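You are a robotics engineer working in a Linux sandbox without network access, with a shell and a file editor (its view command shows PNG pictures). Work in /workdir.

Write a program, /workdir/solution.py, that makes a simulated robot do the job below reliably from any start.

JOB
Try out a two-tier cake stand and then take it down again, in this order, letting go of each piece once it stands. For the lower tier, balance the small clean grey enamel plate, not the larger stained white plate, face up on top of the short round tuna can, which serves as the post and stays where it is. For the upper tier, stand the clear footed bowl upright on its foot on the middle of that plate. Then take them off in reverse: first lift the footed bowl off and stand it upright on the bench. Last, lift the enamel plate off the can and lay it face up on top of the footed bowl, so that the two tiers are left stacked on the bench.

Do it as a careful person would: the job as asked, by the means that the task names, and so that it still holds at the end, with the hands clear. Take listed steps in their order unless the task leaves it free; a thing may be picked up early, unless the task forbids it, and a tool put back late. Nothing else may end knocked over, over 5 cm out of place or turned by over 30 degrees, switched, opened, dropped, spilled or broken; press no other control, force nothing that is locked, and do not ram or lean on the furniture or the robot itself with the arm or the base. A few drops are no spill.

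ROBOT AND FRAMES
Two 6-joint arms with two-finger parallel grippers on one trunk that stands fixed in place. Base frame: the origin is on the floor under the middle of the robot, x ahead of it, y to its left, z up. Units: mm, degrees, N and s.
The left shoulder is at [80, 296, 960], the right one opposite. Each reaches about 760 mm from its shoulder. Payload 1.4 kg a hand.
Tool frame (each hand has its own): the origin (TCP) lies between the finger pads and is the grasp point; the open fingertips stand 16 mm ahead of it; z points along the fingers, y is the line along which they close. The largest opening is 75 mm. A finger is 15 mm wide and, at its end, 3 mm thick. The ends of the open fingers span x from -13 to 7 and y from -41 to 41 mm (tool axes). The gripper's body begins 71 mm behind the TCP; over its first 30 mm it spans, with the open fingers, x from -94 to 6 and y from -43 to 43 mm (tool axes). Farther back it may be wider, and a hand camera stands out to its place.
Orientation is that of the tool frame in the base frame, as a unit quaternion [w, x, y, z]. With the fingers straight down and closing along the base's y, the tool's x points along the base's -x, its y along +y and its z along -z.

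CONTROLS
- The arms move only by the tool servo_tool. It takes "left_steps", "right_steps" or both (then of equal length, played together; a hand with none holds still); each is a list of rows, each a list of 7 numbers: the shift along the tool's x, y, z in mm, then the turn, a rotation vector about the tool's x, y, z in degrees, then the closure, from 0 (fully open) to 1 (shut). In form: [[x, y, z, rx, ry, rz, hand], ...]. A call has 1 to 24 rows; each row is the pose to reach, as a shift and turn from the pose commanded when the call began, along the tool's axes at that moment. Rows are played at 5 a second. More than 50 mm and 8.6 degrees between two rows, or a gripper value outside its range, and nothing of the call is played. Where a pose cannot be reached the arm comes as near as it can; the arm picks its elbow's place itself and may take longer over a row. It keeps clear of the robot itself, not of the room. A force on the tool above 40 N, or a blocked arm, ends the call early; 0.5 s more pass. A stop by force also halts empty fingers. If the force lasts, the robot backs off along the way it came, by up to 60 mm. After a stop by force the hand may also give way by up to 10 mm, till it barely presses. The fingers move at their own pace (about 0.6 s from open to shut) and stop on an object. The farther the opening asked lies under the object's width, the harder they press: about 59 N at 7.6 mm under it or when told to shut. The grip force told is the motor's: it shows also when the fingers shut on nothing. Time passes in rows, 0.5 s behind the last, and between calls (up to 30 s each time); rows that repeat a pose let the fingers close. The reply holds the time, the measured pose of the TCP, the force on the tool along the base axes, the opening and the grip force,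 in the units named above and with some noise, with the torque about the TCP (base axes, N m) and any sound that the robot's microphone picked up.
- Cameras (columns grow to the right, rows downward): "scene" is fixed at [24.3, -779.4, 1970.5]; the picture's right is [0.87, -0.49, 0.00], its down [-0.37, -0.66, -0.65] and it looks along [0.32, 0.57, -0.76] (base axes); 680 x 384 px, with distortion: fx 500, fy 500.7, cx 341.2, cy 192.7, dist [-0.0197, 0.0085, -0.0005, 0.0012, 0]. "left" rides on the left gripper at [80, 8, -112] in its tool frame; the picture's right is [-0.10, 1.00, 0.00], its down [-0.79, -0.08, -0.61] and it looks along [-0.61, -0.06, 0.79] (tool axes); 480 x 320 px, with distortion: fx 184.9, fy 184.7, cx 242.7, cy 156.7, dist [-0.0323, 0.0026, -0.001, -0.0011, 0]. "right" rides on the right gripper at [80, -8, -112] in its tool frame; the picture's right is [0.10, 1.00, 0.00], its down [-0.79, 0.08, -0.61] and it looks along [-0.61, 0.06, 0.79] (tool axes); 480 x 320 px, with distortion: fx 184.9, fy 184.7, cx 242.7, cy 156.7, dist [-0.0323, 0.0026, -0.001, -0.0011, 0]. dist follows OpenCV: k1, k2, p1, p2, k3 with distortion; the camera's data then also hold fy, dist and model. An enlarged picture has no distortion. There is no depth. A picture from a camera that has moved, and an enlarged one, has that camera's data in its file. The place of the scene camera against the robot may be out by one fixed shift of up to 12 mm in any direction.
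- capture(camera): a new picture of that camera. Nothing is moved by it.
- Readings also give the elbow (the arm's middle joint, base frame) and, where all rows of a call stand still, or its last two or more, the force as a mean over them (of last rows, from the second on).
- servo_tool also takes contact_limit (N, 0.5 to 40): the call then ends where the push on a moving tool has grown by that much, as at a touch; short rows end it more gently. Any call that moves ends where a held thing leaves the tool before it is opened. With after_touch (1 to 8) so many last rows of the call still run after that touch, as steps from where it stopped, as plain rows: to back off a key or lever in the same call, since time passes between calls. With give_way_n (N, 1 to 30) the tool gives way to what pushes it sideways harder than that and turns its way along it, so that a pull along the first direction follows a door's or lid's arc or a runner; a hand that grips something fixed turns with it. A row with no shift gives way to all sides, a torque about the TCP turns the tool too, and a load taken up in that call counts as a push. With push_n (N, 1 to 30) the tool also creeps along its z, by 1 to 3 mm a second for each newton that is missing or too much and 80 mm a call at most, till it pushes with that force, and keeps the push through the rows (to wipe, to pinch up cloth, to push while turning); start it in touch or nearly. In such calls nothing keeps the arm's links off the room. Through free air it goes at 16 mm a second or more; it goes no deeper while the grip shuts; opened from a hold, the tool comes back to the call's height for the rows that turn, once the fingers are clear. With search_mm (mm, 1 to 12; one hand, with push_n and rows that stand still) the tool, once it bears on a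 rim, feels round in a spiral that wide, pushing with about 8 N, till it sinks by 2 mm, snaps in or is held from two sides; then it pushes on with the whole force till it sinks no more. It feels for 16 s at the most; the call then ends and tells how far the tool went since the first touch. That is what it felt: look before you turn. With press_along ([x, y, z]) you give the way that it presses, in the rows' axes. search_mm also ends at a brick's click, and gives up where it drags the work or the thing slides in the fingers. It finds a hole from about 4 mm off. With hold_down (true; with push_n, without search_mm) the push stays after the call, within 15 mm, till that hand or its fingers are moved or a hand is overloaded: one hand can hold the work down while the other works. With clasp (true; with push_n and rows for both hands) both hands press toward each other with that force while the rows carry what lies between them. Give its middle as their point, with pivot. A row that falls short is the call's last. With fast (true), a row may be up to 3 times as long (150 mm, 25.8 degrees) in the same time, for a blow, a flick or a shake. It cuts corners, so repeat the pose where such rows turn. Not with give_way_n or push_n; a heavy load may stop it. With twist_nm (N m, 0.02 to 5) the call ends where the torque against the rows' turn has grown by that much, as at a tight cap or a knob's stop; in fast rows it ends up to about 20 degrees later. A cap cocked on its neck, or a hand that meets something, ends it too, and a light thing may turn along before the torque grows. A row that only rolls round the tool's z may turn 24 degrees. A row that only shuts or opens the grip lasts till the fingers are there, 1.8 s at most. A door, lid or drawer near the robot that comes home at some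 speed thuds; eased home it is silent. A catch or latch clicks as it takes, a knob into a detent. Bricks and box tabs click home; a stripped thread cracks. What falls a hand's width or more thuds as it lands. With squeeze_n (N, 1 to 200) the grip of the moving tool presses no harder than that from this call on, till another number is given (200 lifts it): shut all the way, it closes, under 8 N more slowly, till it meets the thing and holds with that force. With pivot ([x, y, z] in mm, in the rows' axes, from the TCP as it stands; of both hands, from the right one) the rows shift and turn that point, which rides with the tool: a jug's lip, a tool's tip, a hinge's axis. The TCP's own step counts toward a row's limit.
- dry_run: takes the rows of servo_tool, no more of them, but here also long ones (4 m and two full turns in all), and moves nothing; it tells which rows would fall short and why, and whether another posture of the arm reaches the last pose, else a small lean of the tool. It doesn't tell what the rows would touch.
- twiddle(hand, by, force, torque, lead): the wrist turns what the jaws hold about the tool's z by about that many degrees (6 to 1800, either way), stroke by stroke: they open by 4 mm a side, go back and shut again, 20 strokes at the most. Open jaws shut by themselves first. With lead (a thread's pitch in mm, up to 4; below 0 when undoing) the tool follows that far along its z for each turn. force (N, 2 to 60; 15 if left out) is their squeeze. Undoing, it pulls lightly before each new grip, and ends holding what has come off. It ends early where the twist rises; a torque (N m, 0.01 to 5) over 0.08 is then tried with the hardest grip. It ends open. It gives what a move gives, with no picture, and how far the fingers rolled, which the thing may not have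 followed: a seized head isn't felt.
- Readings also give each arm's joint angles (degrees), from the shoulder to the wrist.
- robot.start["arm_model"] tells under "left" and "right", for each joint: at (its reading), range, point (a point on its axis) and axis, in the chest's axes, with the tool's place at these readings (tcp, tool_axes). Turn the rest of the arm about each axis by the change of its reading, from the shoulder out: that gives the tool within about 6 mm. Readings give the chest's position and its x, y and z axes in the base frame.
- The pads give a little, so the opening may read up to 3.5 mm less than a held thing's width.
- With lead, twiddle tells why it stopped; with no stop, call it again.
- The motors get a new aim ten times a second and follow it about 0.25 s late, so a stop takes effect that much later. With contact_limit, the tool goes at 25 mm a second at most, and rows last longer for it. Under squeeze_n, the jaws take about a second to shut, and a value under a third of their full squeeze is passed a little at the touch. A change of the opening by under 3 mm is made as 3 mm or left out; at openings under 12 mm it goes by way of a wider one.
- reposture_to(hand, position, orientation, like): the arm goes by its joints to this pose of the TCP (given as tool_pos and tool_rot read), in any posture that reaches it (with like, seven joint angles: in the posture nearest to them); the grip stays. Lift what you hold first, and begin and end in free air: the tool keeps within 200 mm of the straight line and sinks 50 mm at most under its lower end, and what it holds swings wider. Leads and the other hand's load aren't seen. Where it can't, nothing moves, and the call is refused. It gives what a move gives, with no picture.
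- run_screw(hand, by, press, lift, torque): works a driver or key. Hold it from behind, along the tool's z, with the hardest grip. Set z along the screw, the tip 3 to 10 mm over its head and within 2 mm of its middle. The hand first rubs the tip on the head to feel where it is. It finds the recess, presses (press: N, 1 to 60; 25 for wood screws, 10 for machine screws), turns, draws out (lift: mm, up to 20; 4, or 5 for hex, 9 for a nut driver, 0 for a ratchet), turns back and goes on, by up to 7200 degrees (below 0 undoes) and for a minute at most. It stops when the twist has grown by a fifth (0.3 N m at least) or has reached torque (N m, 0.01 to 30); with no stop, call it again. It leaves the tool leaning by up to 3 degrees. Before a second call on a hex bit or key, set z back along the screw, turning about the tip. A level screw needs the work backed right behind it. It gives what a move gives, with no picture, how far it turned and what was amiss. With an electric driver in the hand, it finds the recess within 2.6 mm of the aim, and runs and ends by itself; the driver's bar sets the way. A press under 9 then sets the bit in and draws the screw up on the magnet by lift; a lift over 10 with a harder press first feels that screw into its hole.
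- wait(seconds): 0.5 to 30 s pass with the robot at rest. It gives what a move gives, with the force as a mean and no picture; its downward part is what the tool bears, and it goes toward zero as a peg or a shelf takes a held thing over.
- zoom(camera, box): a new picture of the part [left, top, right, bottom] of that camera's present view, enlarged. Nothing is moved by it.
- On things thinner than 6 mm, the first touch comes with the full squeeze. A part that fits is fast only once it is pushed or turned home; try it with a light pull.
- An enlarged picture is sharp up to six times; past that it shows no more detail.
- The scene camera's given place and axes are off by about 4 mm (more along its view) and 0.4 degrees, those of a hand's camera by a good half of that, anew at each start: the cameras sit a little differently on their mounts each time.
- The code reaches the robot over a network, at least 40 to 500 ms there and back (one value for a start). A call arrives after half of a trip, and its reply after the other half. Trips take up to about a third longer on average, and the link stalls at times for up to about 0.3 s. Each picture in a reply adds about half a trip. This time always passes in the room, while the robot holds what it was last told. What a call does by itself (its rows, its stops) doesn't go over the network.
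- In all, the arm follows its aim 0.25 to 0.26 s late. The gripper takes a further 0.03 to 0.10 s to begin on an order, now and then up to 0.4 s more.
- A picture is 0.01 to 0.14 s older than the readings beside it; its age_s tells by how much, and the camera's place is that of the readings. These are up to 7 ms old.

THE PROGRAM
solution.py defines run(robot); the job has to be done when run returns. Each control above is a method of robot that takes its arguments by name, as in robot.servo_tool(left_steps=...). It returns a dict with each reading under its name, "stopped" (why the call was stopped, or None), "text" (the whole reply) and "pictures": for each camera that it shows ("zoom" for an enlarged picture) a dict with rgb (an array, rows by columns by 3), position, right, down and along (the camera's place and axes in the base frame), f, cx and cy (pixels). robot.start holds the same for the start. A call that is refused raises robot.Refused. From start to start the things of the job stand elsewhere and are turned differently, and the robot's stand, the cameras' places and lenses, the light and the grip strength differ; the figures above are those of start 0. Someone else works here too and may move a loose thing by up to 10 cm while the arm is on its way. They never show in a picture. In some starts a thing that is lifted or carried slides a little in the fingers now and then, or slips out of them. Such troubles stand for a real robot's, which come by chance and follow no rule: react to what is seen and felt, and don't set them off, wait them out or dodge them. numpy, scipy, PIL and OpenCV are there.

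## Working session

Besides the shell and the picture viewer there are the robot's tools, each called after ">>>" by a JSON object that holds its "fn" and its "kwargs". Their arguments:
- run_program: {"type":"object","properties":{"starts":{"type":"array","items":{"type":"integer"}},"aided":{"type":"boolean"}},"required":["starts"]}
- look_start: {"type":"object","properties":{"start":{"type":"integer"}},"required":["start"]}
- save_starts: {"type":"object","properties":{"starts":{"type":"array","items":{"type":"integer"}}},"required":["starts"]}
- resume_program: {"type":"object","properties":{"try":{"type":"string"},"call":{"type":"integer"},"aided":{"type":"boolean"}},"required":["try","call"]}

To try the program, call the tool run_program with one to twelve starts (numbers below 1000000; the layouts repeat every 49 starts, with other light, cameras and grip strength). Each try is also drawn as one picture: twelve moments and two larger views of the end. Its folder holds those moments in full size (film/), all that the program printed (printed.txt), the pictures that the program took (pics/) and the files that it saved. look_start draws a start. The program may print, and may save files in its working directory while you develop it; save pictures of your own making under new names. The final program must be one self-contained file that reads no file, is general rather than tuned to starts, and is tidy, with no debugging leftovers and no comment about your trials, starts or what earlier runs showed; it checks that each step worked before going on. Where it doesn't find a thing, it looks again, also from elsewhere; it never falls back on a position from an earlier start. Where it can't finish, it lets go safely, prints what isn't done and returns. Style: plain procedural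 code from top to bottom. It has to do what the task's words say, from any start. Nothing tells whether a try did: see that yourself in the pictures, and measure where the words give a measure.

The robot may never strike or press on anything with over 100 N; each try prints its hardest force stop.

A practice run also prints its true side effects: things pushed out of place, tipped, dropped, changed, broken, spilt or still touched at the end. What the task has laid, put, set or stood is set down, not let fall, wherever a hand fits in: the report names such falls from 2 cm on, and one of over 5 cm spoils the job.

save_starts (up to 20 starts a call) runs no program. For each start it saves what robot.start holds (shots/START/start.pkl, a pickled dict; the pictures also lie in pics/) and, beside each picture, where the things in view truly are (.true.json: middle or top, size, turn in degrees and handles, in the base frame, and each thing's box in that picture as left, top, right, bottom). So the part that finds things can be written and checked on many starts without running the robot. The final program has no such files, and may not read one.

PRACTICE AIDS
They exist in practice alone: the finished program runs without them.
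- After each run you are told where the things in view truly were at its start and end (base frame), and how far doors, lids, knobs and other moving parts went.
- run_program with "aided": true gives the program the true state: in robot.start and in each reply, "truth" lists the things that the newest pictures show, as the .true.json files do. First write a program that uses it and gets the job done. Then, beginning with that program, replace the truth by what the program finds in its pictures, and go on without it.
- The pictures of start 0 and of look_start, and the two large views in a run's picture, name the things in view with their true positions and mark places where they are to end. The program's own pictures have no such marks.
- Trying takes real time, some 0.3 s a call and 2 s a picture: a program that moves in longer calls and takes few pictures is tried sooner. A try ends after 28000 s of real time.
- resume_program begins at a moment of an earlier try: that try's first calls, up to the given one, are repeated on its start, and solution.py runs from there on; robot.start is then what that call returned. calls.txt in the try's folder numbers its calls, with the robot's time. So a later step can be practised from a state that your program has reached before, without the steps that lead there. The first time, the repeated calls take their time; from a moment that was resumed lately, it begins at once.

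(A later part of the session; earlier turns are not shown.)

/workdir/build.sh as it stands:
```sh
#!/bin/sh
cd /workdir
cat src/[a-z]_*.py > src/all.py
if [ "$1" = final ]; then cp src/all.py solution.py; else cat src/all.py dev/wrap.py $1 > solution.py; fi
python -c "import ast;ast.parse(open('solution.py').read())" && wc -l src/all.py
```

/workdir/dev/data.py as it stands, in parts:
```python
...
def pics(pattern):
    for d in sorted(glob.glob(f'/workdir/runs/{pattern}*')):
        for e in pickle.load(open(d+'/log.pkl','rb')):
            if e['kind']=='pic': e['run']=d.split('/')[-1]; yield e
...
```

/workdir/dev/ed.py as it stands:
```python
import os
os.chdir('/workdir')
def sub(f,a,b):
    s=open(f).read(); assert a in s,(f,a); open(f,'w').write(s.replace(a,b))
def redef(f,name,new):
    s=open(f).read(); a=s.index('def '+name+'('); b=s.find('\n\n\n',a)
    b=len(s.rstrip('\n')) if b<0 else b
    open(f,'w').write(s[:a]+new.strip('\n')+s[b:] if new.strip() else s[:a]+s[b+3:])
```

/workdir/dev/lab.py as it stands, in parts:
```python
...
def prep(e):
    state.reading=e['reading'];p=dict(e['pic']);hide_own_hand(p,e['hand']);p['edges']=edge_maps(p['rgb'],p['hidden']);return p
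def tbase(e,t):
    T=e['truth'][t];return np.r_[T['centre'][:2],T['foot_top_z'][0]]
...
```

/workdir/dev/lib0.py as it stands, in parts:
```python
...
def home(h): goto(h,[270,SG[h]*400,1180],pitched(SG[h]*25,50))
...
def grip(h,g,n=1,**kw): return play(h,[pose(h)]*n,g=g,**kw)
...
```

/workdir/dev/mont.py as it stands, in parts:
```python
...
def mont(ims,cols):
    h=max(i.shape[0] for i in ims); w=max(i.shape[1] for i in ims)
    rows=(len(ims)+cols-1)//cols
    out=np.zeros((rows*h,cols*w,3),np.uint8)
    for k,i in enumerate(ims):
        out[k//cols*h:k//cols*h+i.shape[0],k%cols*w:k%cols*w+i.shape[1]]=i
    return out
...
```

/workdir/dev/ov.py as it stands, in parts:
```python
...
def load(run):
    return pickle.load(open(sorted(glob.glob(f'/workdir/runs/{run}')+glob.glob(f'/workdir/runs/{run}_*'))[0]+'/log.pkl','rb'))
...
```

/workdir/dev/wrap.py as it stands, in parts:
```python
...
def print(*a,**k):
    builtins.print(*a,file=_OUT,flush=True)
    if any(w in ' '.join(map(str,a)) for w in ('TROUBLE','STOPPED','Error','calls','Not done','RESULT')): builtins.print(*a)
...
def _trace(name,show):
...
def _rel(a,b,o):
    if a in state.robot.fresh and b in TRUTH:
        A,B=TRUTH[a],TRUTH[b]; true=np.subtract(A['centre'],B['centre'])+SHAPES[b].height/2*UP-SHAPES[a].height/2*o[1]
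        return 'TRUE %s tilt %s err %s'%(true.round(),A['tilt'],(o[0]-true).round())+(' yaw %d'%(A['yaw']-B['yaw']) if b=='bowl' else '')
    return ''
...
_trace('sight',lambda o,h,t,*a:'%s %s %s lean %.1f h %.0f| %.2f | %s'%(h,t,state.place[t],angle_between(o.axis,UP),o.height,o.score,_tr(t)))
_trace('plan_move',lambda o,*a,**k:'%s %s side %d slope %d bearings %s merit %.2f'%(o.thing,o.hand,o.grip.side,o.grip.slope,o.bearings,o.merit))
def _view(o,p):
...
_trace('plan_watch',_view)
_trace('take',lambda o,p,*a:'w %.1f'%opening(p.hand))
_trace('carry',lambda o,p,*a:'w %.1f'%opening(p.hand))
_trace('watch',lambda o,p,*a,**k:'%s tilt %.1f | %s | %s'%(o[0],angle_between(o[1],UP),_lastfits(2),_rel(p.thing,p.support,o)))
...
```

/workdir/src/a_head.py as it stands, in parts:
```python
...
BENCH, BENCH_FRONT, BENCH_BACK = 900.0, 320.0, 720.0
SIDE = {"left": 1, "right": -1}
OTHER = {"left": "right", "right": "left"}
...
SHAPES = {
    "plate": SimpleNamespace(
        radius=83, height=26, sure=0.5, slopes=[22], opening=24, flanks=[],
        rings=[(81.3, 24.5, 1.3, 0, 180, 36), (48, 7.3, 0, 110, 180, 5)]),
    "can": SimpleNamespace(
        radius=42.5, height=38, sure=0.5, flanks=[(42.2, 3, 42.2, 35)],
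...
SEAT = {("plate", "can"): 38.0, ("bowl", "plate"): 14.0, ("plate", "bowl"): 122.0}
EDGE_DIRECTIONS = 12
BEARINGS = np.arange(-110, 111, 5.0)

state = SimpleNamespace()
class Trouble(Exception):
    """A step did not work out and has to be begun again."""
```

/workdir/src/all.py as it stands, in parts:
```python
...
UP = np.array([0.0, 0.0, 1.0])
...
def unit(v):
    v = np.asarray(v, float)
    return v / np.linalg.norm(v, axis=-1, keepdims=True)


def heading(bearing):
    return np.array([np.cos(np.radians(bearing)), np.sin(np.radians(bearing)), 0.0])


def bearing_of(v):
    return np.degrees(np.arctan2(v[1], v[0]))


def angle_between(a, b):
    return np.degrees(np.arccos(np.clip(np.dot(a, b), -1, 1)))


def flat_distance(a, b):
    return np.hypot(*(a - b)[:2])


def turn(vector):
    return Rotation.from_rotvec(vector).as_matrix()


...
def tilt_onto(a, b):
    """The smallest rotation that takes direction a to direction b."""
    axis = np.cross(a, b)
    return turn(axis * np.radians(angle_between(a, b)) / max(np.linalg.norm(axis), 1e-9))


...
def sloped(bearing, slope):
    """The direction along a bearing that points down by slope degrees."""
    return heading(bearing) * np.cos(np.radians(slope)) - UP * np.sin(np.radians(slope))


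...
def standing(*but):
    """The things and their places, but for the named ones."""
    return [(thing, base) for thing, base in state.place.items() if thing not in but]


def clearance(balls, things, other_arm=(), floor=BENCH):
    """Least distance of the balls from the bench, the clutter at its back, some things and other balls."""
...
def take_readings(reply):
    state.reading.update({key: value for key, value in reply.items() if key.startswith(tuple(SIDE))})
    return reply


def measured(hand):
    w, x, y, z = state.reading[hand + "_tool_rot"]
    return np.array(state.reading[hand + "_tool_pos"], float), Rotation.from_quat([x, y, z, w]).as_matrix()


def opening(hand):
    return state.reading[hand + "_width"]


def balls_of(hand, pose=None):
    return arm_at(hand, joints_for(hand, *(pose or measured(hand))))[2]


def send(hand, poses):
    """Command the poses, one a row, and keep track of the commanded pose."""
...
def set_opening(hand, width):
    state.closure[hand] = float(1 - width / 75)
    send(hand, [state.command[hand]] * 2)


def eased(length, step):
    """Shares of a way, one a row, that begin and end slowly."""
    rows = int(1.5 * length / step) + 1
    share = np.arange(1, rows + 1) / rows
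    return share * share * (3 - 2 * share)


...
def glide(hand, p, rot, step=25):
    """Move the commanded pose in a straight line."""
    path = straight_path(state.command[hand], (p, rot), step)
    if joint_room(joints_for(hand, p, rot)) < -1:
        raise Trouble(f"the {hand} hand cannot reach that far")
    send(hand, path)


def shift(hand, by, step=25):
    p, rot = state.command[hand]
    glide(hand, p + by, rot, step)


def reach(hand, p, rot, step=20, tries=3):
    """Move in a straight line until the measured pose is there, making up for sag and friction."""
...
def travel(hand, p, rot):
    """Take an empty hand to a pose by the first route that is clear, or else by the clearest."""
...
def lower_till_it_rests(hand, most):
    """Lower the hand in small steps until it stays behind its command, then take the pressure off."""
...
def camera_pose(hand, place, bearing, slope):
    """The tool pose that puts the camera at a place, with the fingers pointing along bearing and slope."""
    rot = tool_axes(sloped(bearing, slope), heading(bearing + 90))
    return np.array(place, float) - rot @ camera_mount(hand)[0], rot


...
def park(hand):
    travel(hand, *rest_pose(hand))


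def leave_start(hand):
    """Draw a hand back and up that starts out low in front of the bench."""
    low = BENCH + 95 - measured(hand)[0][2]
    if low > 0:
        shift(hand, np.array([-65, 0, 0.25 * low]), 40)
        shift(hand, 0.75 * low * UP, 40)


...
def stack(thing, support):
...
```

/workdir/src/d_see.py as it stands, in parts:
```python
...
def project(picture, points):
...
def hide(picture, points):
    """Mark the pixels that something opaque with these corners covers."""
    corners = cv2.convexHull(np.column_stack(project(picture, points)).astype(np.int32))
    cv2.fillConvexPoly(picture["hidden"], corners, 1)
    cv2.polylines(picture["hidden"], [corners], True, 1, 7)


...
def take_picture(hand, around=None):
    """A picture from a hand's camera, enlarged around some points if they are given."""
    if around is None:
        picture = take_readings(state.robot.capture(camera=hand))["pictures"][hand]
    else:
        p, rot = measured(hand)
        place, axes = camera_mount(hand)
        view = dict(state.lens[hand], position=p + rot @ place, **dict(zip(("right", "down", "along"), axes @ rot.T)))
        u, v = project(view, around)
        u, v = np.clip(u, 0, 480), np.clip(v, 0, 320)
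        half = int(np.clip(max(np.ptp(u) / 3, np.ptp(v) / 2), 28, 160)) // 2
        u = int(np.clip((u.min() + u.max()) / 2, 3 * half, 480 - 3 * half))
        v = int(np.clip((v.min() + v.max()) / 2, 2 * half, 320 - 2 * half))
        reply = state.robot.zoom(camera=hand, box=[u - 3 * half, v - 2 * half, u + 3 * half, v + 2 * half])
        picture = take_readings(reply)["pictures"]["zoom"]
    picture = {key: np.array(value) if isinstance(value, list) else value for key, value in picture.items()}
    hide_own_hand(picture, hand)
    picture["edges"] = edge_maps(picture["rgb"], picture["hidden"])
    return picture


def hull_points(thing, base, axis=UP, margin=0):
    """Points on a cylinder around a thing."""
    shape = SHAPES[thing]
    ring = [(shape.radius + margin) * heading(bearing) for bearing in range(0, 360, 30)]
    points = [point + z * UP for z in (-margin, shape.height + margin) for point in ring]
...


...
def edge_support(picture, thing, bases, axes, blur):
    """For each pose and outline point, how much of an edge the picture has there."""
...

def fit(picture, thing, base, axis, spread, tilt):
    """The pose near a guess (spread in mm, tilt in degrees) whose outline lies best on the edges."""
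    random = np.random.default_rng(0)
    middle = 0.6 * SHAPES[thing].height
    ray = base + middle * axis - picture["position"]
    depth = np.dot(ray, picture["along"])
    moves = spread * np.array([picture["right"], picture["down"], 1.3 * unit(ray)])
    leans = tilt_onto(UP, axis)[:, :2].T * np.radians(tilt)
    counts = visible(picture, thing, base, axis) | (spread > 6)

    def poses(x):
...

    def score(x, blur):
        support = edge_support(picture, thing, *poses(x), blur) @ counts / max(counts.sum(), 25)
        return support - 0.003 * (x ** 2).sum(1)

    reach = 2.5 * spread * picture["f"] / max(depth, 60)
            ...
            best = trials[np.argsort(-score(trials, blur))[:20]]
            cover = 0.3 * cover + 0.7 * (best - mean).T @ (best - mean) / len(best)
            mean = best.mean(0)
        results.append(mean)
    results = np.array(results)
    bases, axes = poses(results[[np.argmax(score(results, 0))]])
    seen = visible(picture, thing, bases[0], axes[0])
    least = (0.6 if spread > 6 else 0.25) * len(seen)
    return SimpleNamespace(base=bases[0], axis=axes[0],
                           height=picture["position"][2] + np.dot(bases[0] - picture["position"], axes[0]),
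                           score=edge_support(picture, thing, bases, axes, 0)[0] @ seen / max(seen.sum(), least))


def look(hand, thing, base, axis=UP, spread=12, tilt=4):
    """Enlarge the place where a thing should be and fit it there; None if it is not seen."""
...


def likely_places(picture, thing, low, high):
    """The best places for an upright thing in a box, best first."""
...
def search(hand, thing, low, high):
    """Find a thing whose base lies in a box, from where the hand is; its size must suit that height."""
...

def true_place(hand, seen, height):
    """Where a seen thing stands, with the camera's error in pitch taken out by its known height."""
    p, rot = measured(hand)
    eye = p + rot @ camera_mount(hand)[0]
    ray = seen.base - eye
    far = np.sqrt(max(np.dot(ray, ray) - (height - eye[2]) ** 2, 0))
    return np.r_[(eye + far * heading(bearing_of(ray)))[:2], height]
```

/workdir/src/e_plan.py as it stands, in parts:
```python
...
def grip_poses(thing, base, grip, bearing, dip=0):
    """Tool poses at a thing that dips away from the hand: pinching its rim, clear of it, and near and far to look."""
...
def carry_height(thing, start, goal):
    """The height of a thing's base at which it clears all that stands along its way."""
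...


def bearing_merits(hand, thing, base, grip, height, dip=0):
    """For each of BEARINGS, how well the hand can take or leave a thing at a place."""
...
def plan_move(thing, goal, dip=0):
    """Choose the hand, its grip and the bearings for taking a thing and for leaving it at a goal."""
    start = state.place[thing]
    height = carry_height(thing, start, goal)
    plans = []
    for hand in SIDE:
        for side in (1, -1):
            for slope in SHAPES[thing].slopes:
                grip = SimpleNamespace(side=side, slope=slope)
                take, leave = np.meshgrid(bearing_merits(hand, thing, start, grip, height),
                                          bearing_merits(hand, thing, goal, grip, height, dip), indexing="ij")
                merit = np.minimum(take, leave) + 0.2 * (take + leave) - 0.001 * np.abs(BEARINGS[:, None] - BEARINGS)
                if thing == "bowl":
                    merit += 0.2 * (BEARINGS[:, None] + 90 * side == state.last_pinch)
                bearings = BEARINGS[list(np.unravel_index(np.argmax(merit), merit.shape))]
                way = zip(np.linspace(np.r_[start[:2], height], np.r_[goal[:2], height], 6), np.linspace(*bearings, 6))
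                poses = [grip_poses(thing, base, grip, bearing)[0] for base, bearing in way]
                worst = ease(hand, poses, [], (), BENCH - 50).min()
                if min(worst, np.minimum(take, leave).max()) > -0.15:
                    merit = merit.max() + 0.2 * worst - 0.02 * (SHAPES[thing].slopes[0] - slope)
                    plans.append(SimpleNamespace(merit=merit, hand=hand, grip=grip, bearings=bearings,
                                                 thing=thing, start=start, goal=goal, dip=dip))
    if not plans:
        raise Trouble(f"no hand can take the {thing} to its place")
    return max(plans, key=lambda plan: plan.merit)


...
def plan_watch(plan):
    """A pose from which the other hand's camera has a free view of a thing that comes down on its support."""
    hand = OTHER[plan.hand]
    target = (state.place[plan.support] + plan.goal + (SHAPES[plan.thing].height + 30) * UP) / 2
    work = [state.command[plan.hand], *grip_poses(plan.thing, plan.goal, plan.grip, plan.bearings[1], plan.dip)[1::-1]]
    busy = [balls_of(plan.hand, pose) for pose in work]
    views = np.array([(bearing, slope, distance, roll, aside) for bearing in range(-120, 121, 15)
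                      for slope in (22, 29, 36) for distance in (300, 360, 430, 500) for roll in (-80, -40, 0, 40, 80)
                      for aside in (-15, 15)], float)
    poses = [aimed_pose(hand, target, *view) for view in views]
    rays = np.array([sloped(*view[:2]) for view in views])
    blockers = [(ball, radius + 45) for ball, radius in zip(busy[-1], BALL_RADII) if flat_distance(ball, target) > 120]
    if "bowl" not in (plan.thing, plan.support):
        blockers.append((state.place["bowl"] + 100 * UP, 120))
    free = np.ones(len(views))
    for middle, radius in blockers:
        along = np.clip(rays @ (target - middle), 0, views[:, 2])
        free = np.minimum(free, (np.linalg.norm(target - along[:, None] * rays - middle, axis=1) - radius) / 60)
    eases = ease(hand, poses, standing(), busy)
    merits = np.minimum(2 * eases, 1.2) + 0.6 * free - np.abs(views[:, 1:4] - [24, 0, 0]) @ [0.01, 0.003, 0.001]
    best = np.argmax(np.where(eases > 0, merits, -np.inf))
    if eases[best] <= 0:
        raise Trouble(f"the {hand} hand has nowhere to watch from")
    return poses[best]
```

View /workdir/view/z.png

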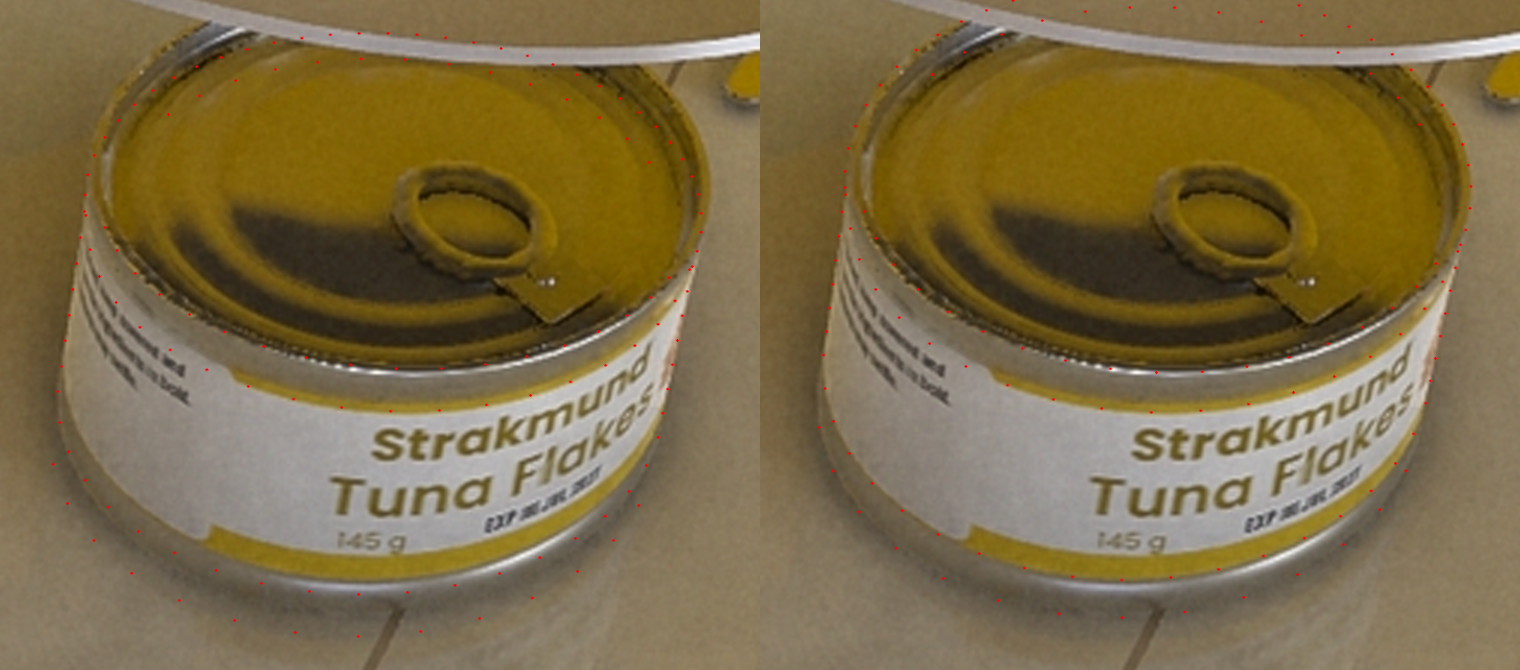

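```bash
cd /workdir && cat dev/data.py; sed -n 1,40p dev/lab.py; sed -n 1,50p dev/calib.py; ls runs | tail -22 | tr '\n' ' '
```

```text
import sys
sys.path.insert(0,'/workdir/dev')
from ov import *
np.set_printoptions(precision=1,suppress=True,linewidth=220)
def pics(pattern):
    for d in sorted(glob.glob(f'/workdir/runs/{pattern}*')):
        for e in pickle.load(open(d+'/log.pkl','rb')):
            if e['kind']=='pic': e['run']=d.split('/')[-1]; yield e
def upright(pic,im=None):
    im=pic['rgb'][:,:,::-1] if im is None else im
    a=np.degrees(np.arctan2(pic['right'][2],-pic['down'][2]))
    h,w=im.shape[:2]
    return cv2.warpAffine(np.ascontiguousarray(im),cv2.getRotationMatrix2D((w/2,h/2),a,1),(w,h),flags=cv2.INTER_CUBIC)
import sys,time
sys.path.insert(0,'/workdir/dev')
from data import *
import all as A
def prep(e):
    state.reading=e['reading'];p=dict(e['pic']);hide_own_hand(p,e['hand']);p['edges']=edge_maps(p['rgb'],p['hidden']);return p
def tbase(e,t):
    T=e['truth'][t];return np.r_[T['centre'][:2],T['foot_top_z'][0]]
def strong(p,t,b,n=4):
    best=None
    lo=b-[48,48,48];hi=b+[49,49,49]
    for g in likely_places(p,t,lo,hi)[:3]+[b]:
        s=fit(p,t,g,UP,14,4)
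        if best is None or s.score>best.score: best=s
    s=fit(p,t,best.base,best.axis,6,2)
    return s if s.score>best.score else best
if __name__=='__main__':
    out={}
    for t in sys.argv[1:]:
      for e in pics('027'):
        if e['stage'][-1]==t and t in e['truth']:
            p=prep(e);b=tbase(e,t);s=strong(p,t,b);eye=p['position']
            m=0.6*SHAPES[t].height
            d=b+m*UP-eye;el=np.degrees(np.arctan2(-d[2],np.hypot(*d[:2])));ds=s.base+m*s.axis-eye
            print(e['run'][9:],e['n'],e['stage'][0][:4],t,e['hand'][0],'R %.0f el %.0f dR %.1f lean %.1f raydev %.1f h %.0f score %.2f'%(np.linalg.norm(d),el,np.linalg.norm(ds)-np.linalg.norm(d),angle_between(s.axis,UP),angle_between(unit(d),unit(ds)),s.height,s.score))
            out[e['run'],e['n']]=(t,s.base,s.axis,s.score)
    try: old=pickle.load(open('/workdir/dev/labels.pkl','rb'))
    except: old={}
    old.update(out);pickle.dump(old,open('/workdir/dev/labels.pkl','wb'))
import sys
sys.path.insert(0,'/workdir/dev')
from show import *
from scipy.optimize import minimize
t=sys.argv[1];S=SHAPES[t];lab=pickle.load(open('/workdir/dev/labels.pkl','rb'))
exec(sys.argv[3]) if len(sys.argv)>3 else None
D=[]
for e in pics('027'):
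    k=(e['run'],e['n'])
    if k in lab and lab[k][0]==t and (t!='bowl' or e['stage'][0]!='far'):
        p=prep(e);p['edges']=[m.astype(np.float16).astype(np.float32) for m in p['edges']][:3]
        b=tbase(e,t);_,base,axis,sc=lab[k];eye=p['position'];m=.6*S.height
        c=base+m*axis;base=eye+unit(c-eye)*np.linalg.norm(b+m*UP-eye)-m*axis
        D.append(SimpleNamespace(k=k,p=p,b=b,base=base,axis=axis))
def stats(show=False):
    out=[]
    for d in D:
        eye=d.p['position'];m=.6*S.height
        out.append((np.linalg.norm(d.base+m*d.axis-eye)-np.linalg.norm(d.b+m*UP-eye),eye[2]+(d.base-eye)@d.axis,angle_between(d.axis,UP),d.score))
    out=np.array(out);print('dR,h,lean,score mean',out.mean(0).round(2),'std',out.std(0).round(2),'minscore %.2f'%out[:,3].min())
    if show:
        for d,o in zip(D,out): print('  ',d.k[0][9:],d.k[1],o[:3],'%.2f'%o[3])
def refit(sp,ti):
    for d in D:
        s=fit(d.p,t,d.base,d.axis,sp,ti);d.base,d.axis,d.score=s.base,s.axis,s.score
def support(blur): return np.mean([edge_support(d.p,t,d.base[None],d.axis[None],blur).mean() for d in D])
FIX=eval(sys.argv[2])
refit(7,3);stats()
for it in range(3):
    rings,flanks=list(S.rings),list(S.flanks)
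    for i,r in enumerate(rings):
        def f(x,blur):
            S.rings=[(r[0]+x[0],r[1]+x[1],r[2]+(x[2] if abs(r[2])>3 else 0),*r[3:])];S.flanks=[];return -support(blur)+0.001*(np.array(x)**2).sum()
        x=np.zeros(3)
        if i not in FIX:
            for blur in ((1,0) if it==0 else (0,)): x=minimize(f,x,args=(blur,),method='Nelder-Mead',options=dict(initial_simplex=np.vstack([x,x+np.eye(3)*(1.5 if t=='bowl' else .7)]),maxfev=70)).x
        f(x,0);rings[i]=tuple(round(float(v),1) for v in S.rings[0][:3])+tuple(r[3:]);print('  ring',rings[i],'%.2f'%support(0))
    for i,r in enumerate(flanks):
        def f(x):
            S.flanks=[(r[0]+x[0],r[1],r[2]+x[1],r[3])];S.rings=[];return -support(0)+0.001*(np.array(x)**2).sum()
        x=minimize(f,[0,0],method='Nelder-Mead',options=dict(initial_simplex=np.vstack([[0,0],np.eye(2)*.7]),maxfev=40)).x
        f(x);flanks[i]=tuple(round(float(v),1) for v in S.flanks[0]);print('  flank',flanks[i],'%.2f'%support(0))
    S.rings,S.flanks=rings,flanks
    refit(6,2.5);stats(it==2)
print(S.flanks,S.rings)
lab=pickle.load(open('/workdir/dev/labels.pkl','rb'));lab.update({d.k:(t,d.base,d.axis,d.score) for d in D});pickle.dump(lab,open('/workdir/dev/labels.pkl','wb'))
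020_start0 021_start0 022_start0 023_start0 024_start1 024_start26 024_start9 025_start0 026_start0 026_start1 027_start11 027_start2 027_start20 027_start26 027_start4 027_start5 027_start7 027_start9 028_start0 028_start1 029_start0 029_start1 
```

```bash
cd /workdir && python - <<'E'
exec(open('dev/ed.py').read())
f='src/d_see.py'
sub(f,'''def fit(picture, thing, base, axis, spread, tilt):
    """The pose near a guess (spread in mm, tilt in degrees) whose outline lies best on the edges."""''','''def fit(picture, thing, base, axis, spread, tilt, height=None):
    """The pose near a guess (spread in mm, tilt in degrees) whose outline lies best on the edges.

    The camera leans more than its readings tell, so a known height is measured along the thing's own axis.
    """''')
sub(f,'''    def score(x, blur):
        support = edge_support(picture, thing, *poses(x), blur) @ counts / max(counts.sum(), 25)
        return support - 0.003 * (x ** 2).sum(1)
''','''    def heights(bases, axes):
        return picture["position"][2] + ((bases - picture["position"]) * axes).sum(1)

    def score(x, blur):
        bases, axes = poses(x)
        support = edge_support(picture, thing, bases, axes, blur) @ counts / max(counts.sum(), 25)
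        off = 0 if height is None else (heights(bases, axes) - height) / 4
        return support - 0.003 * ((x ** 2).sum(1) + off ** 2)
''')
sub(f,'''    return SimpleNamespace(base=bases[0], axis=axes[0],
                           height=picture["position"][2] + np.dot(bases[0] - picture["position"], axes[0]),
''','''    return SimpleNamespace(base=bases[0], axis=axes[0], height=heights(bases, axes)[0],
''')
E
./build.sh
cat > dev/t2.py <<'E'
import sys
sys.path.insert(0,'/workdir/dev')
from lab import *
lab=pickle.load(open('/workdir/dev/labels.pkl','rb'));ims=[]
for e in pics('027'):
    k=(e['run'],e['n'])
    if k in lab and lab[k][0]=='can':
        p=prep(e);_,b,a,sc=lab[k];s=fit(p,'can',b,a,8,3,900);eye=p['position'];T=tbase(e,'can')
        R=np.linalg.norm(T+20*UP-eye)
        print(k[0][9:],k[1],'R %.0f f %.0f dR %.1f -> %.1f h %.0f score %.2f %.2f'%(R,p['f'],np.linalg.norm(b+20*a-eye)-R,np.linalg.norm(s.base+20*s.axis-eye)-R,s.height,sc,s.score))
        if p['f']/R<1.7 or len(ims)>=12: continue
        Rm=tilt_onto(UP,s.axis);t0=bearing_of(Rm.T@(eye-s.base))
        z,t=np.mgrid[44:-6:-0.2,-90:90:1.];pts=np.stack([42.2*np.cos(np.radians(t+t0)),42.2*np.sin(np.radians(t+t0)),z],-1)@Rm.T+s.base
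        u,v=project(p,pts);im=cv2.remap(p['rgb'][:,:,::-1].copy(),u.astype(np.float32),v.astype(np.float32),cv2.INTER_CUBIC)
        for zz in range(0,41,5): im[int((44-zz)*5),85:95 if zz%10 else 100]=(0,0,255)
        ims.append(im)
cv2.imwrite('view/z.png',mont(ims,6))
E
python dev/t2.py
```

```text
877 src/all.py
11 6 R 408 f 479 dR -0.5 -> 1.8 h 898 score 0.80 0.77
11 19 R 357 f 528 dR -9.2 -> -8.5 h 907 score 0.77 0.73
11 23 R 305 f 442 dR -1.3 -> -0.7 h 903 score 0.73 0.71
2 10 R 443 f 601 dR 6.6 -> 6.0 h 899 score 0.74 0.70
2 23 R 387 f 571 dR -3.0 -> -2.2 h 908 score 0.73 0.68
2 26 R 327 f 511 dR 5.9 -> 5.3 h 897 score 0.73 0.68
20 6 R 487 f 688 dR 1.0 -> 0.6 h 899 score 0.78 0.73
20 20 R 388 f 566 dR -2.5 -> -2.1 h 904 score 0.73 0.70
20 25 R 291 f 443 dR -8.9 -> -8.9 h 905 score 0.71 0.66
26 10 R 544 f 810 dR -8.1 -> -7.2 h 901 score 0.79 0.74
26 24 R 321 f 531 dR -9.8 -> -9.7 h 898 score 0.80 0.74
26 29 R 367 f 567 dR -4.1 -> -3.8 h 907 score 0.72 0.69
4 10 R 445 f 517 dR 2.1 -> 2.1 h 901 score 0.79 0.75
4 24 R 343 f 526 dR 0.5 -> -0.7 h 888 score 0.78 0.72
4 28 R 339 f 469 dR -2.5 -> -2.6 h 902 score 0.76 0.71
5 10 R 446 f 499 dR -0.4 -> -0.7 h 898 score 0.71 0.67
5 24 R 332 f 472 dR -5.4 -> -4.7 h 905 score 0.76 0.71
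5 28 R 293 f 438 dR 8.7 -> 7.8 h 889 score 0.71 0.66
7 6 R 513 f 760 dR -2.0 -> -2.3 h 900 score 0.82 0.78
7 19 R 289 f 427 dR -3.8 -> -4.2 h 903 score 0.78 0.73
7 23 R 322 f 456 dR -2.7 -> -0.7 h 909 score 0.68 0.67
9 6 R 481 f 656 dR -2.7 -> -2.4 h 903 score 0.71 0.69Traceback (most recent call last):
  File "/workdir/dev/t2.py", line 17, in <module>
    cv2.imwrite('view/z.png',mont(ims,6))
                             ~~~~^^^^^^^
  File "/workdir/dev/mont.py", line 3, in mont
    h=max(i.shape[0] for i in ims); w=max(i.shape[1] for i in ims)
ValueError: max() iterable argument is empty
```

View /workdir/view/z.png

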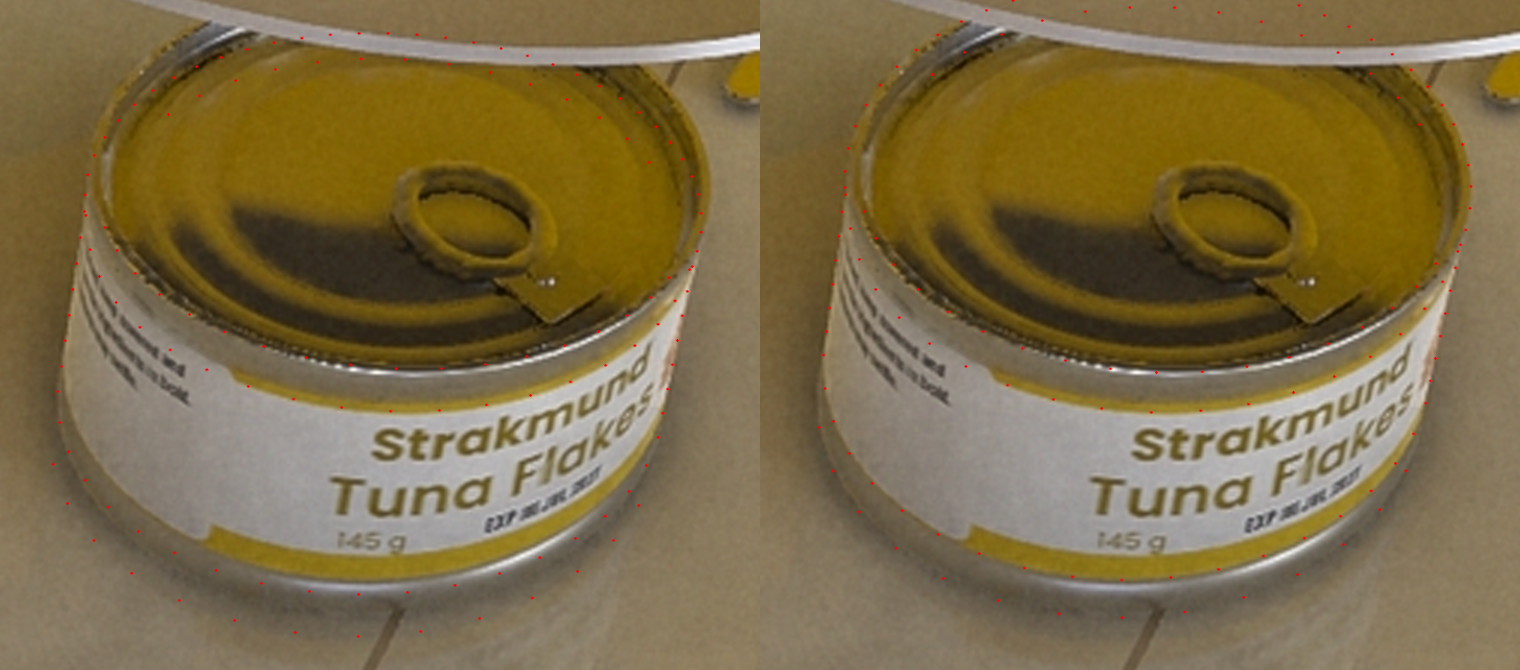

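```bash
cd /workdir && python - <<'E'
exec(open('dev/ed.py').read())
f='src/d_see.py'
sub(f,'''        half = int(np.clip(max(np.ptp(u) / 3, np.ptp(v) / 2), 28, 160)) // 2
''','''        finest = 2 * 80 * view["f"] / (PIXELS_PER_MM * np.linalg.norm(around.mean(0) - view["position"]))
        half = int(np.clip(max(np.ptp(u) / 3, np.ptp(v) / 2, finest), 28, 160)) // 2
''')
sub('src/a_head.py','EDGE_DIRECTIONS = 12\n','EDGE_DIRECTIONS, PIXELS_PER_MM = 12, 1.7\n')
redef(f,'look','''def look(hand, thing, base, axis, spread, tilt, height):
    """Enlarge the place where a thing should stand and fit it there; None if it is not seen."""
    picture = take_picture(hand, hull_points(thing, base, axis, 8 + 1.2 * spread))
    seen = fit(picture, thing, base, axis, spread, tilt, height)
    return seen if seen.score > SHAPES[thing].sure and abs(seen.height - height) < 22 else None
''')
redef(f,'likely_places','''def likely_places(picture, thing, low, high, height):
    """The best bases and axes for a thing that stands at a height between two corners, for any pitch of the camera."""
    eye = picture["position"]
    rays = np.mgrid[low[0]:high[0]:8, low[1]:high[1]:8, height:height + 1].reshape(3, -1).T - eye
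    rays = rays[np.linalg.norm(rays[:, :2], axis=1) < 620]
    pitches = [turn(np.radians(pitch) * heading(bearing_of(picture["along"]) + 90)) for pitch in (-5, -2.5, 0, 2.5, 5)]
    poses = np.concatenate([np.stack([eye + rays @ pitch.T, pitch[:, 2] + 0 * rays], 1) for pitch in pitches])
    parts = np.array_split(poses, len(poses) // 2000 + 1)
    scores = np.concatenate([edge_support(picture, thing, part[:, 0], part[:, 1], 2).mean(1) for part in parts])
    found = []
    for base, axis in poses[np.argsort(-scores)[:1500]]:
        if len(found) < 6 and all(np.linalg.norm(base - other) > 40 for other, _ in found):
            found.append((base, axis))
    return found
''')
redef(f,'search','''def search(hand, thing, low, high, heights):
    """Find a thing that stands between two corners at one of some heights, and note its place."""
    picture = take_picture(hand)
    guesses = [(fit(picture, thing, base, axis, 12, 3, height), height) for height in heights
               for base, axis in likely_places(picture, thing, low, high, height)]
    guesses = [(guess, height) for guess, height in guesses if abs(guess.height - height) < 25]
    for guess, height in sorted(guesses, key=lambda pair: -pair[0].score)[:3]:
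        seen = look(hand, thing, guess.base, guess.axis, 10, 3, height)
        if seen:
            state.place[thing] = true_place(picture["position"], seen, height)
            return seen
    return None
''')
redef(f,'true_place','''def true_place(eye, seen, height):
    """Where a seen thing stands, with the camera's error in pitch taken out by its known height."""
    ray = seen.base - eye
    far = np.sqrt(max(np.dot(ray, ray) - (height - eye[2]) ** 2, 0))
    return np.r_[(eye + far * heading(bearing_of(ray)))[:2], height]
''')
f='src/e_plan.py'
sub(f,'''    """Choose the hand, its grip and the bearings for taking a thing and for leaving it at a goal."""''','''    """Choose the hand, grip and bearing for taking a thing so that it can be left at a goal."""''')
sub(f,'''plans.append(SimpleNamespace(merit=merit, hand=hand, grip=grip, bearings=bearings,
                                                 thing=thing, start=start, goal=goal, dip=dip))''','''plans.append(SimpleNamespace(merit=merit, hand=hand, grip=grip, bearing=bearings[0],
                                                 thing=thing, start=start, dip=dip))''')
sub(f,'plan.bearings[1], plan.dip)[1::-1]','plan.bearing, plan.dip)[1::-1]')
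E
cat > src/f_job.py <<'E'
# ---------------------------------------------------------------- the parts of a move

def free_hands():
    return [hand for hand in SIDE if not state.held or state.held.hand != hand]


def locate(thing, heights):
    """Look for a thing that stands at one of some heights, from one place after another."""
    for place, bearing, slope in (([150, 230, 1190], -5, 53), ([220, 360, 1210], -20, 56), ([220, 150, 1210], 10, 56)):
        for hand in free_hands()[::-1 if thing == "bowl" else 1]:
            travel(hand, *camera_pose(hand, np.multiply(place, [1, SIDE[hand], 1]), bearing * SIDE[hand], slope))
            if search(hand, thing, (BENCH_FRONT + 20, -560), (BENCH_BACK, 520), heights):
                return
    raise Trouble(f"the {thing} is nowhere to be seen")


def sight(hand, thing):
    """Find a thing anew from where the hand is; it must not be far from its known place."""
    place = state.place[thing]
    seen = search(hand, thing, place - 130, place + 130, [place[2]])
    if not seen or flat_distance(state.place[thing], place) > 50:
        raise Trouble(f"the {thing} is not where it was")
    return seen


def poses_at(plan, seen):
    """The grip poses at a seen thing, as the hand must read them: the thing's axis shows how the hand truly leans."""
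    level = tilt_onto(seen.axis, UP)
    here = measured(plan.hand)[0]
    poses = grip_poses(plan.thing, here + level @ (seen.base - here), plan.grip, plan.bearing)
    return [(p, level.T @ rot) for p, rot in poses]


def look_again(plan, seen, stand_off):
    """Go to one of the grip poses and see the thing from there."""
    poses = poses_at(plan, seen)
    reach(plan.hand, *poses[stand_off], tries=2)
    here = measured(plan.hand)[0]
    base = poses[0][0] - grip_poses(plan.thing, np.zeros(3), plan.grip, plan.bearing)[0][0]
    base = here + tilt_onto(UP, seen.axis) @ (base - here)
    seen = look(plan.hand, plan.thing, base, seen.axis, 6, 1.5, plan.start[2])
    if not seen:
        raise Trouble(f"the {plan.thing} is not where it was")
    return seen


def take(thing, goal, dip=0):
    """Pinch a thing by its rim, unless it is held already, in a way that suits its goal."""
    if state.held:
        return state.held
    plan = plan_move(thing, goal, dip)
    hand = plan.hand
    park(OTHER[hand])
    travel(hand, *grip_poses(thing, plan.start, plan.grip, plan.bearing)[3])
    set_opening(hand, SHAPES[thing].opening)
    seen = sight(hand, thing)
    if np.linalg.norm(poses_at(plan, seen)[3][0] - measured(hand)[0]) > 25:
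        seen = look_again(plan, seen, 3)
    pinch, clear = poses_at(plan, look_again(plan, seen, 2))[:2]
    reach(hand, *clear, tries=2)
    reach(hand, *pinch, step=12, tries=2)
    set_opening(hand, 0)
    to_pinch = grip_poses(thing, np.zeros(3), plan.grip, plan.bearing)[0][0]
    plan.lever, plan.axis = -to_pinch @ measured(hand)[1], UP @ measured(hand)[1]
    state.held = plan
    check_grip(plan)
    return plan


def holds(hand):
    return 1.0 < opening(hand) < 10


def check_grip(plan):
    if not holds(plan.hand):
        raise Trouble(f"the {plan.thing} is not between the fingers")


def held_base(plan):
    """Where the base of the held thing should be by the hand's reading."""
    p, rot = measured(plan.hand)
    return p + rot @ plan.lever


def carry(plan, goal):
    """Lift the held thing over what stands in the way and take it over a goal."""
    hand, thing, here = plan.hand, plan.thing, held_base(plan)
    height = carry_height(thing, np.r_[here[:2], plan.start[2]], goal)
    merits = bearing_merits(hand, thing, goal, plan.grip, height, plan.dip) - 0.001 * np.abs(BEARINGS - plan.bearing)
    shift(hand, max(height + 14 - here[2], 0) * UP, 15)
    check_grip(plan)
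    p, rot = state.command[hand]
    lever, swing = rot @ plan.lever, np.radians(BEARINGS[np.argmax(merits)] - plan.bearing)
    way = np.r_[(goal - p - lever)[:2], 0]
    shares = eased(np.linalg.norm(way) + 150 * abs(swing), 28)
    send(hand, [(p + lever + s * way - turn(s * swing * UP) @ lever, turn(s * swing * UP) @ rot) for s in shares])
    check_grip(plan)
    plan.goal, plan.bearing, state.place[thing] = goal, plan.bearing + np.degrees(swing), held_base(plan)


def correct(plan, by, rotation):
    """Shift the held thing, and turn it about its base."""
    p, rot = measured(plan.hand)
    lever = rot @ plan.lever
    reach(plan.hand, p + by + lever - rotation @ lever, rotation @ rot, step=10, tries=2)
    check_grip(plan)


def watch(plan, offset, axis=UP, spread=8):
    """Offset and axis of the moved thing from its support, as the watching camera sees them near a guess."""
    below = plan.below
    lean = tilt_onto(UP, below.axis)
    base, axis = below.base + lean @ offset, lean @ axis
    around = [hull_points(plan.support, below.base, below.axis, 8), hull_points(plan.thing, base, axis, 1.5 * spread)]
    picture = take_picture(OTHER[plan.hand], np.vstack(around))
    above = fit(picture, plan.thing, base, axis, spread, spread / 2)
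    if above.score < SHAPES[plan.thing].sure:
        raise Trouble(f"the {plan.thing} is not to be seen over the {plan.support}")
    if plan.thing == "plate":
        hide(picture, np.vstack([hull_points("plate", above.base, above.axis)[12:], above.base - 22 * above.axis]))
    again = fit(picture, plan.support, below.base, below.axis, 3, 0.7)
    if again.score < 0.7 * SHAPES[plan.support].sure:
        raise Trouble(f"the {plan.support} is not where it was")
    if plan.support == "bowl":
        below.base = again.base
    return lean.T @ (above.base - below.base), lean.T @ above.axis


def align(plan, offset, axis, aim, aim_axis, within):
    """Bring the held thing from its offset and axis to those aimed at; tell where it has got to."""
    for _ in range(4):
        correct(plan, aim - offset, tilt_onto(axis, aim_axis))
        offset, axis = watch(plan, aim, aim_axis)
        if max(flat_distance(offset, aim), abs(offset - aim)[2] / 2, angle_between(axis, aim_axis)) < within:
            break
    return offset, axis


def let_go(plan, width):
    """Open the fingers and draw the hand back from the thing."""
    pinch, clear = [p for p, _ in grip_poses(plan.thing, np.zeros(3), plan.grip, plan.bearing, plan.dip)[:2]]
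    p, rot = measured(plan.hand)
    set_opening(plan.hand, width)
    state.held, state.place[plan.thing] = None, plan.goal
    if plan.thing == "bowl":
        state.last_pinch = plan.bearing + 90 * plan.grip.side
    glide(plan.hand, p + clear - pinch, rot, 12)
    shift(plan.hand, 35 * UP)


def bring_over(thing, support, dip=0):
    """Take a thing and hold it over its support under the eye of the other hand."""
    goal = state.place[support] + SEAT[thing, support] * UP
    plan = take(thing, goal, dip)
    plan.support = support
    park(OTHER[plan.hand])
    carry(plan, goal)
    travel(OTHER[plan.hand], *plan_watch(plan))
    plan.below = sight(OTHER[plan.hand], support)
    return plan, *watch(plan, held_base(plan) - state.place[support] - 10 * UP, measured(plan.hand)[1] @ plan.axis, 16)


# ---------------------------------------------------------------- the steps of the job

def stack(thing, support):
    """Stand a thing on the middle of a support. The arm springs forward as the load leaves it, so aim short."""
    seat = SEAT[thing, support] * UP
    plan, offset, axis = bring_over(thing, support)
    short = -4 * heading(plan.bearing)
    offset, axis = align(plan, offset, axis, (SHAPES[support].height + 15) * UP, UP, 4)
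    align(plan, offset, axis, seat + 8 * UP + short, UP, 2.5)
    lower_till_it_rests(plan.hand, 30)
    if watch(plan, seat)[0][2] > seat[2] + 14:
        raise Trouble(f"the {thing} has not come down on the {support}")
    let_go(plan, SHAPES[thing].opening)
    offset, axis = watch(plan, seat)
    state.place[thing] = state.place[support] + np.r_[offset[:2], seat[2]]
    if flat_distance(offset, seat) > 13 or angle_between(axis, UP) > 8:
        raise Trouble(f"the {thing} does not stand well on the {support}")


def stand_on_bench(thing):
    """Stand a thing on the bench where it came from, but well away from the can."""
    goal, can = state.home[thing].copy(), state.place["can"]
    needed = np.sqrt(max(215 ** 2 - (goal - can)[0] ** 2, 0))
    goal[1] = can[1] + np.copysign(max(abs(goal - can)[1], needed), (goal - can)[1])
    plan = take(thing, goal)
    park(OTHER[plan.hand])
    carry(plan, goal)
    shift(plan.hand, (BENCH + 30 - held_base(plan)[2]) * UP, 15)
    lower_till_it_rests(plan.hand, 60)
    let_go(plan, SHAPES[thing].opening)
    travel(plan.hand, *grip_poses(thing, goal, plan.grip, plan.bearing)[3])
    sight(plan.hand, thing)


def nest():
    plan, offset, axis = bring_over("plate", "bowl", 13)
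    for attempt in range(5):
        dipped = sloped(plan.bearing, 18 - 90)
        if attempt == 0:
            offset, axis = align(plan, offset, axis, 195 * UP - 25 * dipped, dipped, 4)
        offset, axis = align(plan, offset, axis, 166 * UP - 25 * dipped - 2 * heading(plan.bearing), dipped, 2)
        lower_till_it_rests(plan.hand, 40)
        offset, axis = watch(plan, 148 * UP - 25 * dipped, dipped)
        print("DEPTH", offset + 25 * axis, plan.bearing)
        if attempt == 4:
            break
        shift(plan.hand, 35 * UP, 10)
        offset, axis = watch(plan, offset + 15 * UP, dipped)
        swing = turn(np.radians(6) * UP)
        correct(plan, np.zeros(3), swing)
        plan.bearing += 6
        offset, axis = watch(plan, offset, swing @ axis)
    p, rot = measured(plan.hand)
    let_go(plan, 14)
    offset, axis = watch(plan, offset, axis)
    set_opening(plan.hand, 0)
    reach(plan.hand, p + 30 * UP - 4 * heading(plan.bearing), rot)
    lower_till_it_rests(plan.hand, 60)
    shift(plan.hand, 40 * UP)
    offset, axis = watch(plan, 125 * UP, unit(axis + 2 * UP), 10)


def survey(done):
    """Find the things that are not held, and tell how many steps still stand as done."""
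    held = state.held.thing if state.held else None
    on_can = BENCH + SEAT["plate", "can"]
    if held != "plate":
        locate("plate", [BENCH, on_can] if state.place else [BENCH])
    stacked = held != "plate" and state.place["plate"][2] == on_can
    if stacked:
        state.place["can"] = np.r_[state.place["plate"][:2], BENCH]
    elif done < 2:
        locate("can", [BENCH])
    if held != "bowl":
        locate("bowl", [BENCH, on_can + SEAT["bowl", "plate"]] if stacked and done in (1, 2) else [BENCH])
    state.home.update({thing: place for thing, place in standing(held) if place[2] == BENCH})
    return 0 if done == 1 and not stacked else done


def recover():
    """After trouble: lift what is still held, and get the empty hands away from the things."""
    plan = state.held
    if plan and not holds(plan.hand):
        set_opening(plan.hand, SHAPES[plan.thing].opening)
        state.held = None
    for hand in SIDE:
        p, rot = measured(hand)
        if hand not in free_hands():
            shift(hand, 40 * UP, 12)
        elif clearance(balls_of(hand), standing()) < 15:
            glide(hand, p - 40 * rot[:, 2] + 10 * UP, rot, 12)
    for hand in free_hands():
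        park(hand)


def begin(robot):
    state.robot, state.reading, state.place, state.home, state.held, state.last_pinch = robot, {}, {}, {}, None, None
    take_readings(robot.start)
    state.command = {hand: measured(hand) for hand in SIDE}
    state.closure = {hand: 0.92 for hand in SIDE}
    state.lens = {hand: {key: robot.start["pictures"][hand][key] for key in ("f", "fy", "cx", "cy", "dist")}
                  for hand in SIDE}
    for hand in SIDE:
        leave_start(hand)


def run(robot):
    steps = [("the plate on the can", stack, "plate", "can"), ("the bowl on the plate", stack, "bowl", "plate"),
             ("the bowl on the bench", stand_on_bench, "bowl"), ("the plate on the bowl", nest)]
    begin(robot)
    done = 0
    for attempt in range(4):
        try:
            if attempt:
                recover()
            done = survey(done)
            for _, step, *things in steps[done:]:
                step(*things)
                done += 1
            break
        except Trouble as trouble:
            print("Beginning the step again:", trouble)
    for hand in free_hands():
        park(hand)
    if done < len(steps):
        print("Not done:", ", ".join(name for name, *_ in steps[done:]))
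E
python - <<'E'
exec(open('/workdir/dev/ed.py').read())
sub('dev/wrap.py',"bearings %s merit %.2f'%(o.thing,o.hand,o.grip.side,o.grip.slope,o.bearings,o.merit))","bearing %s merit %.2f'%(o.thing,o.hand,o.grip.side,o.grip.slope,o.bearing,o.merit))")
sub('dev/wrap.py',"_trace('take',lambda o,p,*a:'w %.1f'%opening(p.hand))","_trace('take',lambda o,*a:'w %.1f'%opening(o.hand))")
sub('dev/wrap.py',"_trace('carry',lambda o,p,*a:'w %.1f'%opening(p.hand))","_trace('carry',lambda o,p,*a:'w %.1f bearing %.0f'%(opening(p.hand),p.bearing))")
sub('dev/wrap.py',"' yaw %d'%(A['yaw']-B['yaw'])","' bowlyaw %d'%B['yaw']")
E
./build.sh
```

```text
944 src/all.py
```

>>> {"fn": "run_program", "kwargs": {"starts": [0,1], "aided": true}}

```text
start 0: the program ran to its end; ended at 131 s after 71 calls; force stops 0; side effects: trifle bowl is still touched; picture: runs/030_start0/film.png
truly, at the start (base frame, mm): enamel plate middle [454.0, 226.0, 913.0], turned -85.0 degrees; can of tuna middle [429.0, -18.0, 919.0], turned -30.0 degrees; footed trifle bowl middle [465.0, -284.0, 978.0], turned -39.0 degrees; tiled bench top [760.0, 20.0, 900.0], turned -90.0 degrees; cutlery drawer middle [586.0, -305.0, 746.0], slid to 0.1 (shut 0.0, open 380.0); towel drawer middle [586.0, 345.0, 746.0], slid to 0.0 (shut 0.0, open 380.0); mug middle [700.0, 320.0, 947.0], turned -120.0 degrees; mug middle [710.0, -280.0, 947.0], turned 110.0 degrees; cereal bowl middle [720.0, 100.0, 934.0], turned -90.0 degrees
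truly, at the end (base frame, mm): enamel plate middle [429.0, -23.0, 951.0], turned -94.0 degrees; footed trifle bowl middle [429.0, -23.0, 1112.0], turned -34.0 degrees; tiled bench top [760.0, 20.0, 900.0], turned -90.0 degrees; teaspoon middle [720.0, -100.0, 907.0], turned -5.0 degrees; mug middle [710.0, -280.0, 947.0], turned 110.0 degrees; cereal bowl middle [720.0, 100.0, 934.0], turned -90.0 degrees
truly, parts that move: cutlery drawer slides from 0 (shut) to 380 (open) mm: 0.1 at the start, 0.1 to 0.1 on the way, 0.1 at the end; towel drawer slides from 0 (shut) to 380 (open) mm: 0 at the start, 0 to 0 on the way, 0 at the end
[70] TROUBLE in stack/align : the right hand cannot reach that far
[70] TROUBLE in recover : the right hand cannot reach that far
[70] TROUBLE in recover : the right hand cannot reach that far
[70] TROUBLE in recover : the right hand cannot reach that far
Not done: the bowl on the plate, the bowl on the bench, the plate on the bowl
calls 71 time 131.0 cpu 30

start 1: the program ran to its end; ended at 423 s after 238 calls; force stops 0; side effects: enamel plate is still touched; picture: runs/030_start1/film.png
truly, at the start (base frame, mm): enamel plate middle [522.0, 282.0, 913.0], turned 1.0 degrees; can of tuna middle [567.0, -61.0, 919.0], turned -28.0 degrees; footed trifle bowl middle [510.0, -250.0, 978.0], turned -90.0 degrees; tiled bench top [760.0, 20.0, 900.0], turned -90.0 degrees; towel drawer middle [586.0, 345.0, 746.0], slid to 0.0 (shut 0.0, open 380.0); cutlery drawer middle [586.0, -305.0, 746.0], slid to 0.1 (shut 0.0, open 380.0); mug middle [700.0, 320.0, 947.0], turned -120.0 degrees; mug middle [710.0, -280.0, 947.0], turned 110.0 degrees
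truly, at the end (base frame, mm): enamel plate middle [515.0, -257.0, 1113.0], turned -41.0 degrees; can of tuna middle [567.0, -61.0, 919.0], turned -28.0 degrees; footed trifle bowl middle [510.0, -299.0, 978.0], turned -114.0 degrees; tiled bench top [760.0, 20.0, 900.0], turned -90.0 degrees; mug middle [710.0, -280.0, 947.0], turned 110.0 degrees; teaspoon middle [720.0, -100.0, 907.0], turned -5.0 degrees; cutlery drawer middle [586.0, -305.0, 746.0], slid to 0.1 (shut 0.0, open 380.0)
truly, parts that move: towel drawer slides from 0 (shut) to 380 (open) mm: 0 at the start, 0 to 0 on the way, 0 at the end; cutlery drawer slides from 0 (shut) to 380 (open) mm: 0.1 at the start, 0.1 to 0.1 on the way, 0.1 at the end; toaster browning dial turns from 0 (shut) to 250 (open) degrees: 100 at the start, 100 to 100 on the way, 100 at the end; kitchen scale tare button slides from 0 (shut) to 2 (open) mm: -0 at the start, -0 to -0 on the way, -0 at the end; kettle lid turns from 0 (shut) to 82 (open) degrees: -0 at the start, -0 to -0 on the way, -0 at the end
[62] TROUBLE in stack/bring_over/take : the bowl is not between the fingers
[157] TROUBLE in stand_on_bench/sight : the bowl is not where it was
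[229] TROUBLE in nest/align : the right hand was stopped: it fell short
[238] TROUBLE in nest/bring_over/carry : the right hand was stopped: it fell short
Not done: the plate on the bowl
calls 238 time 422.9 cpu 97
```

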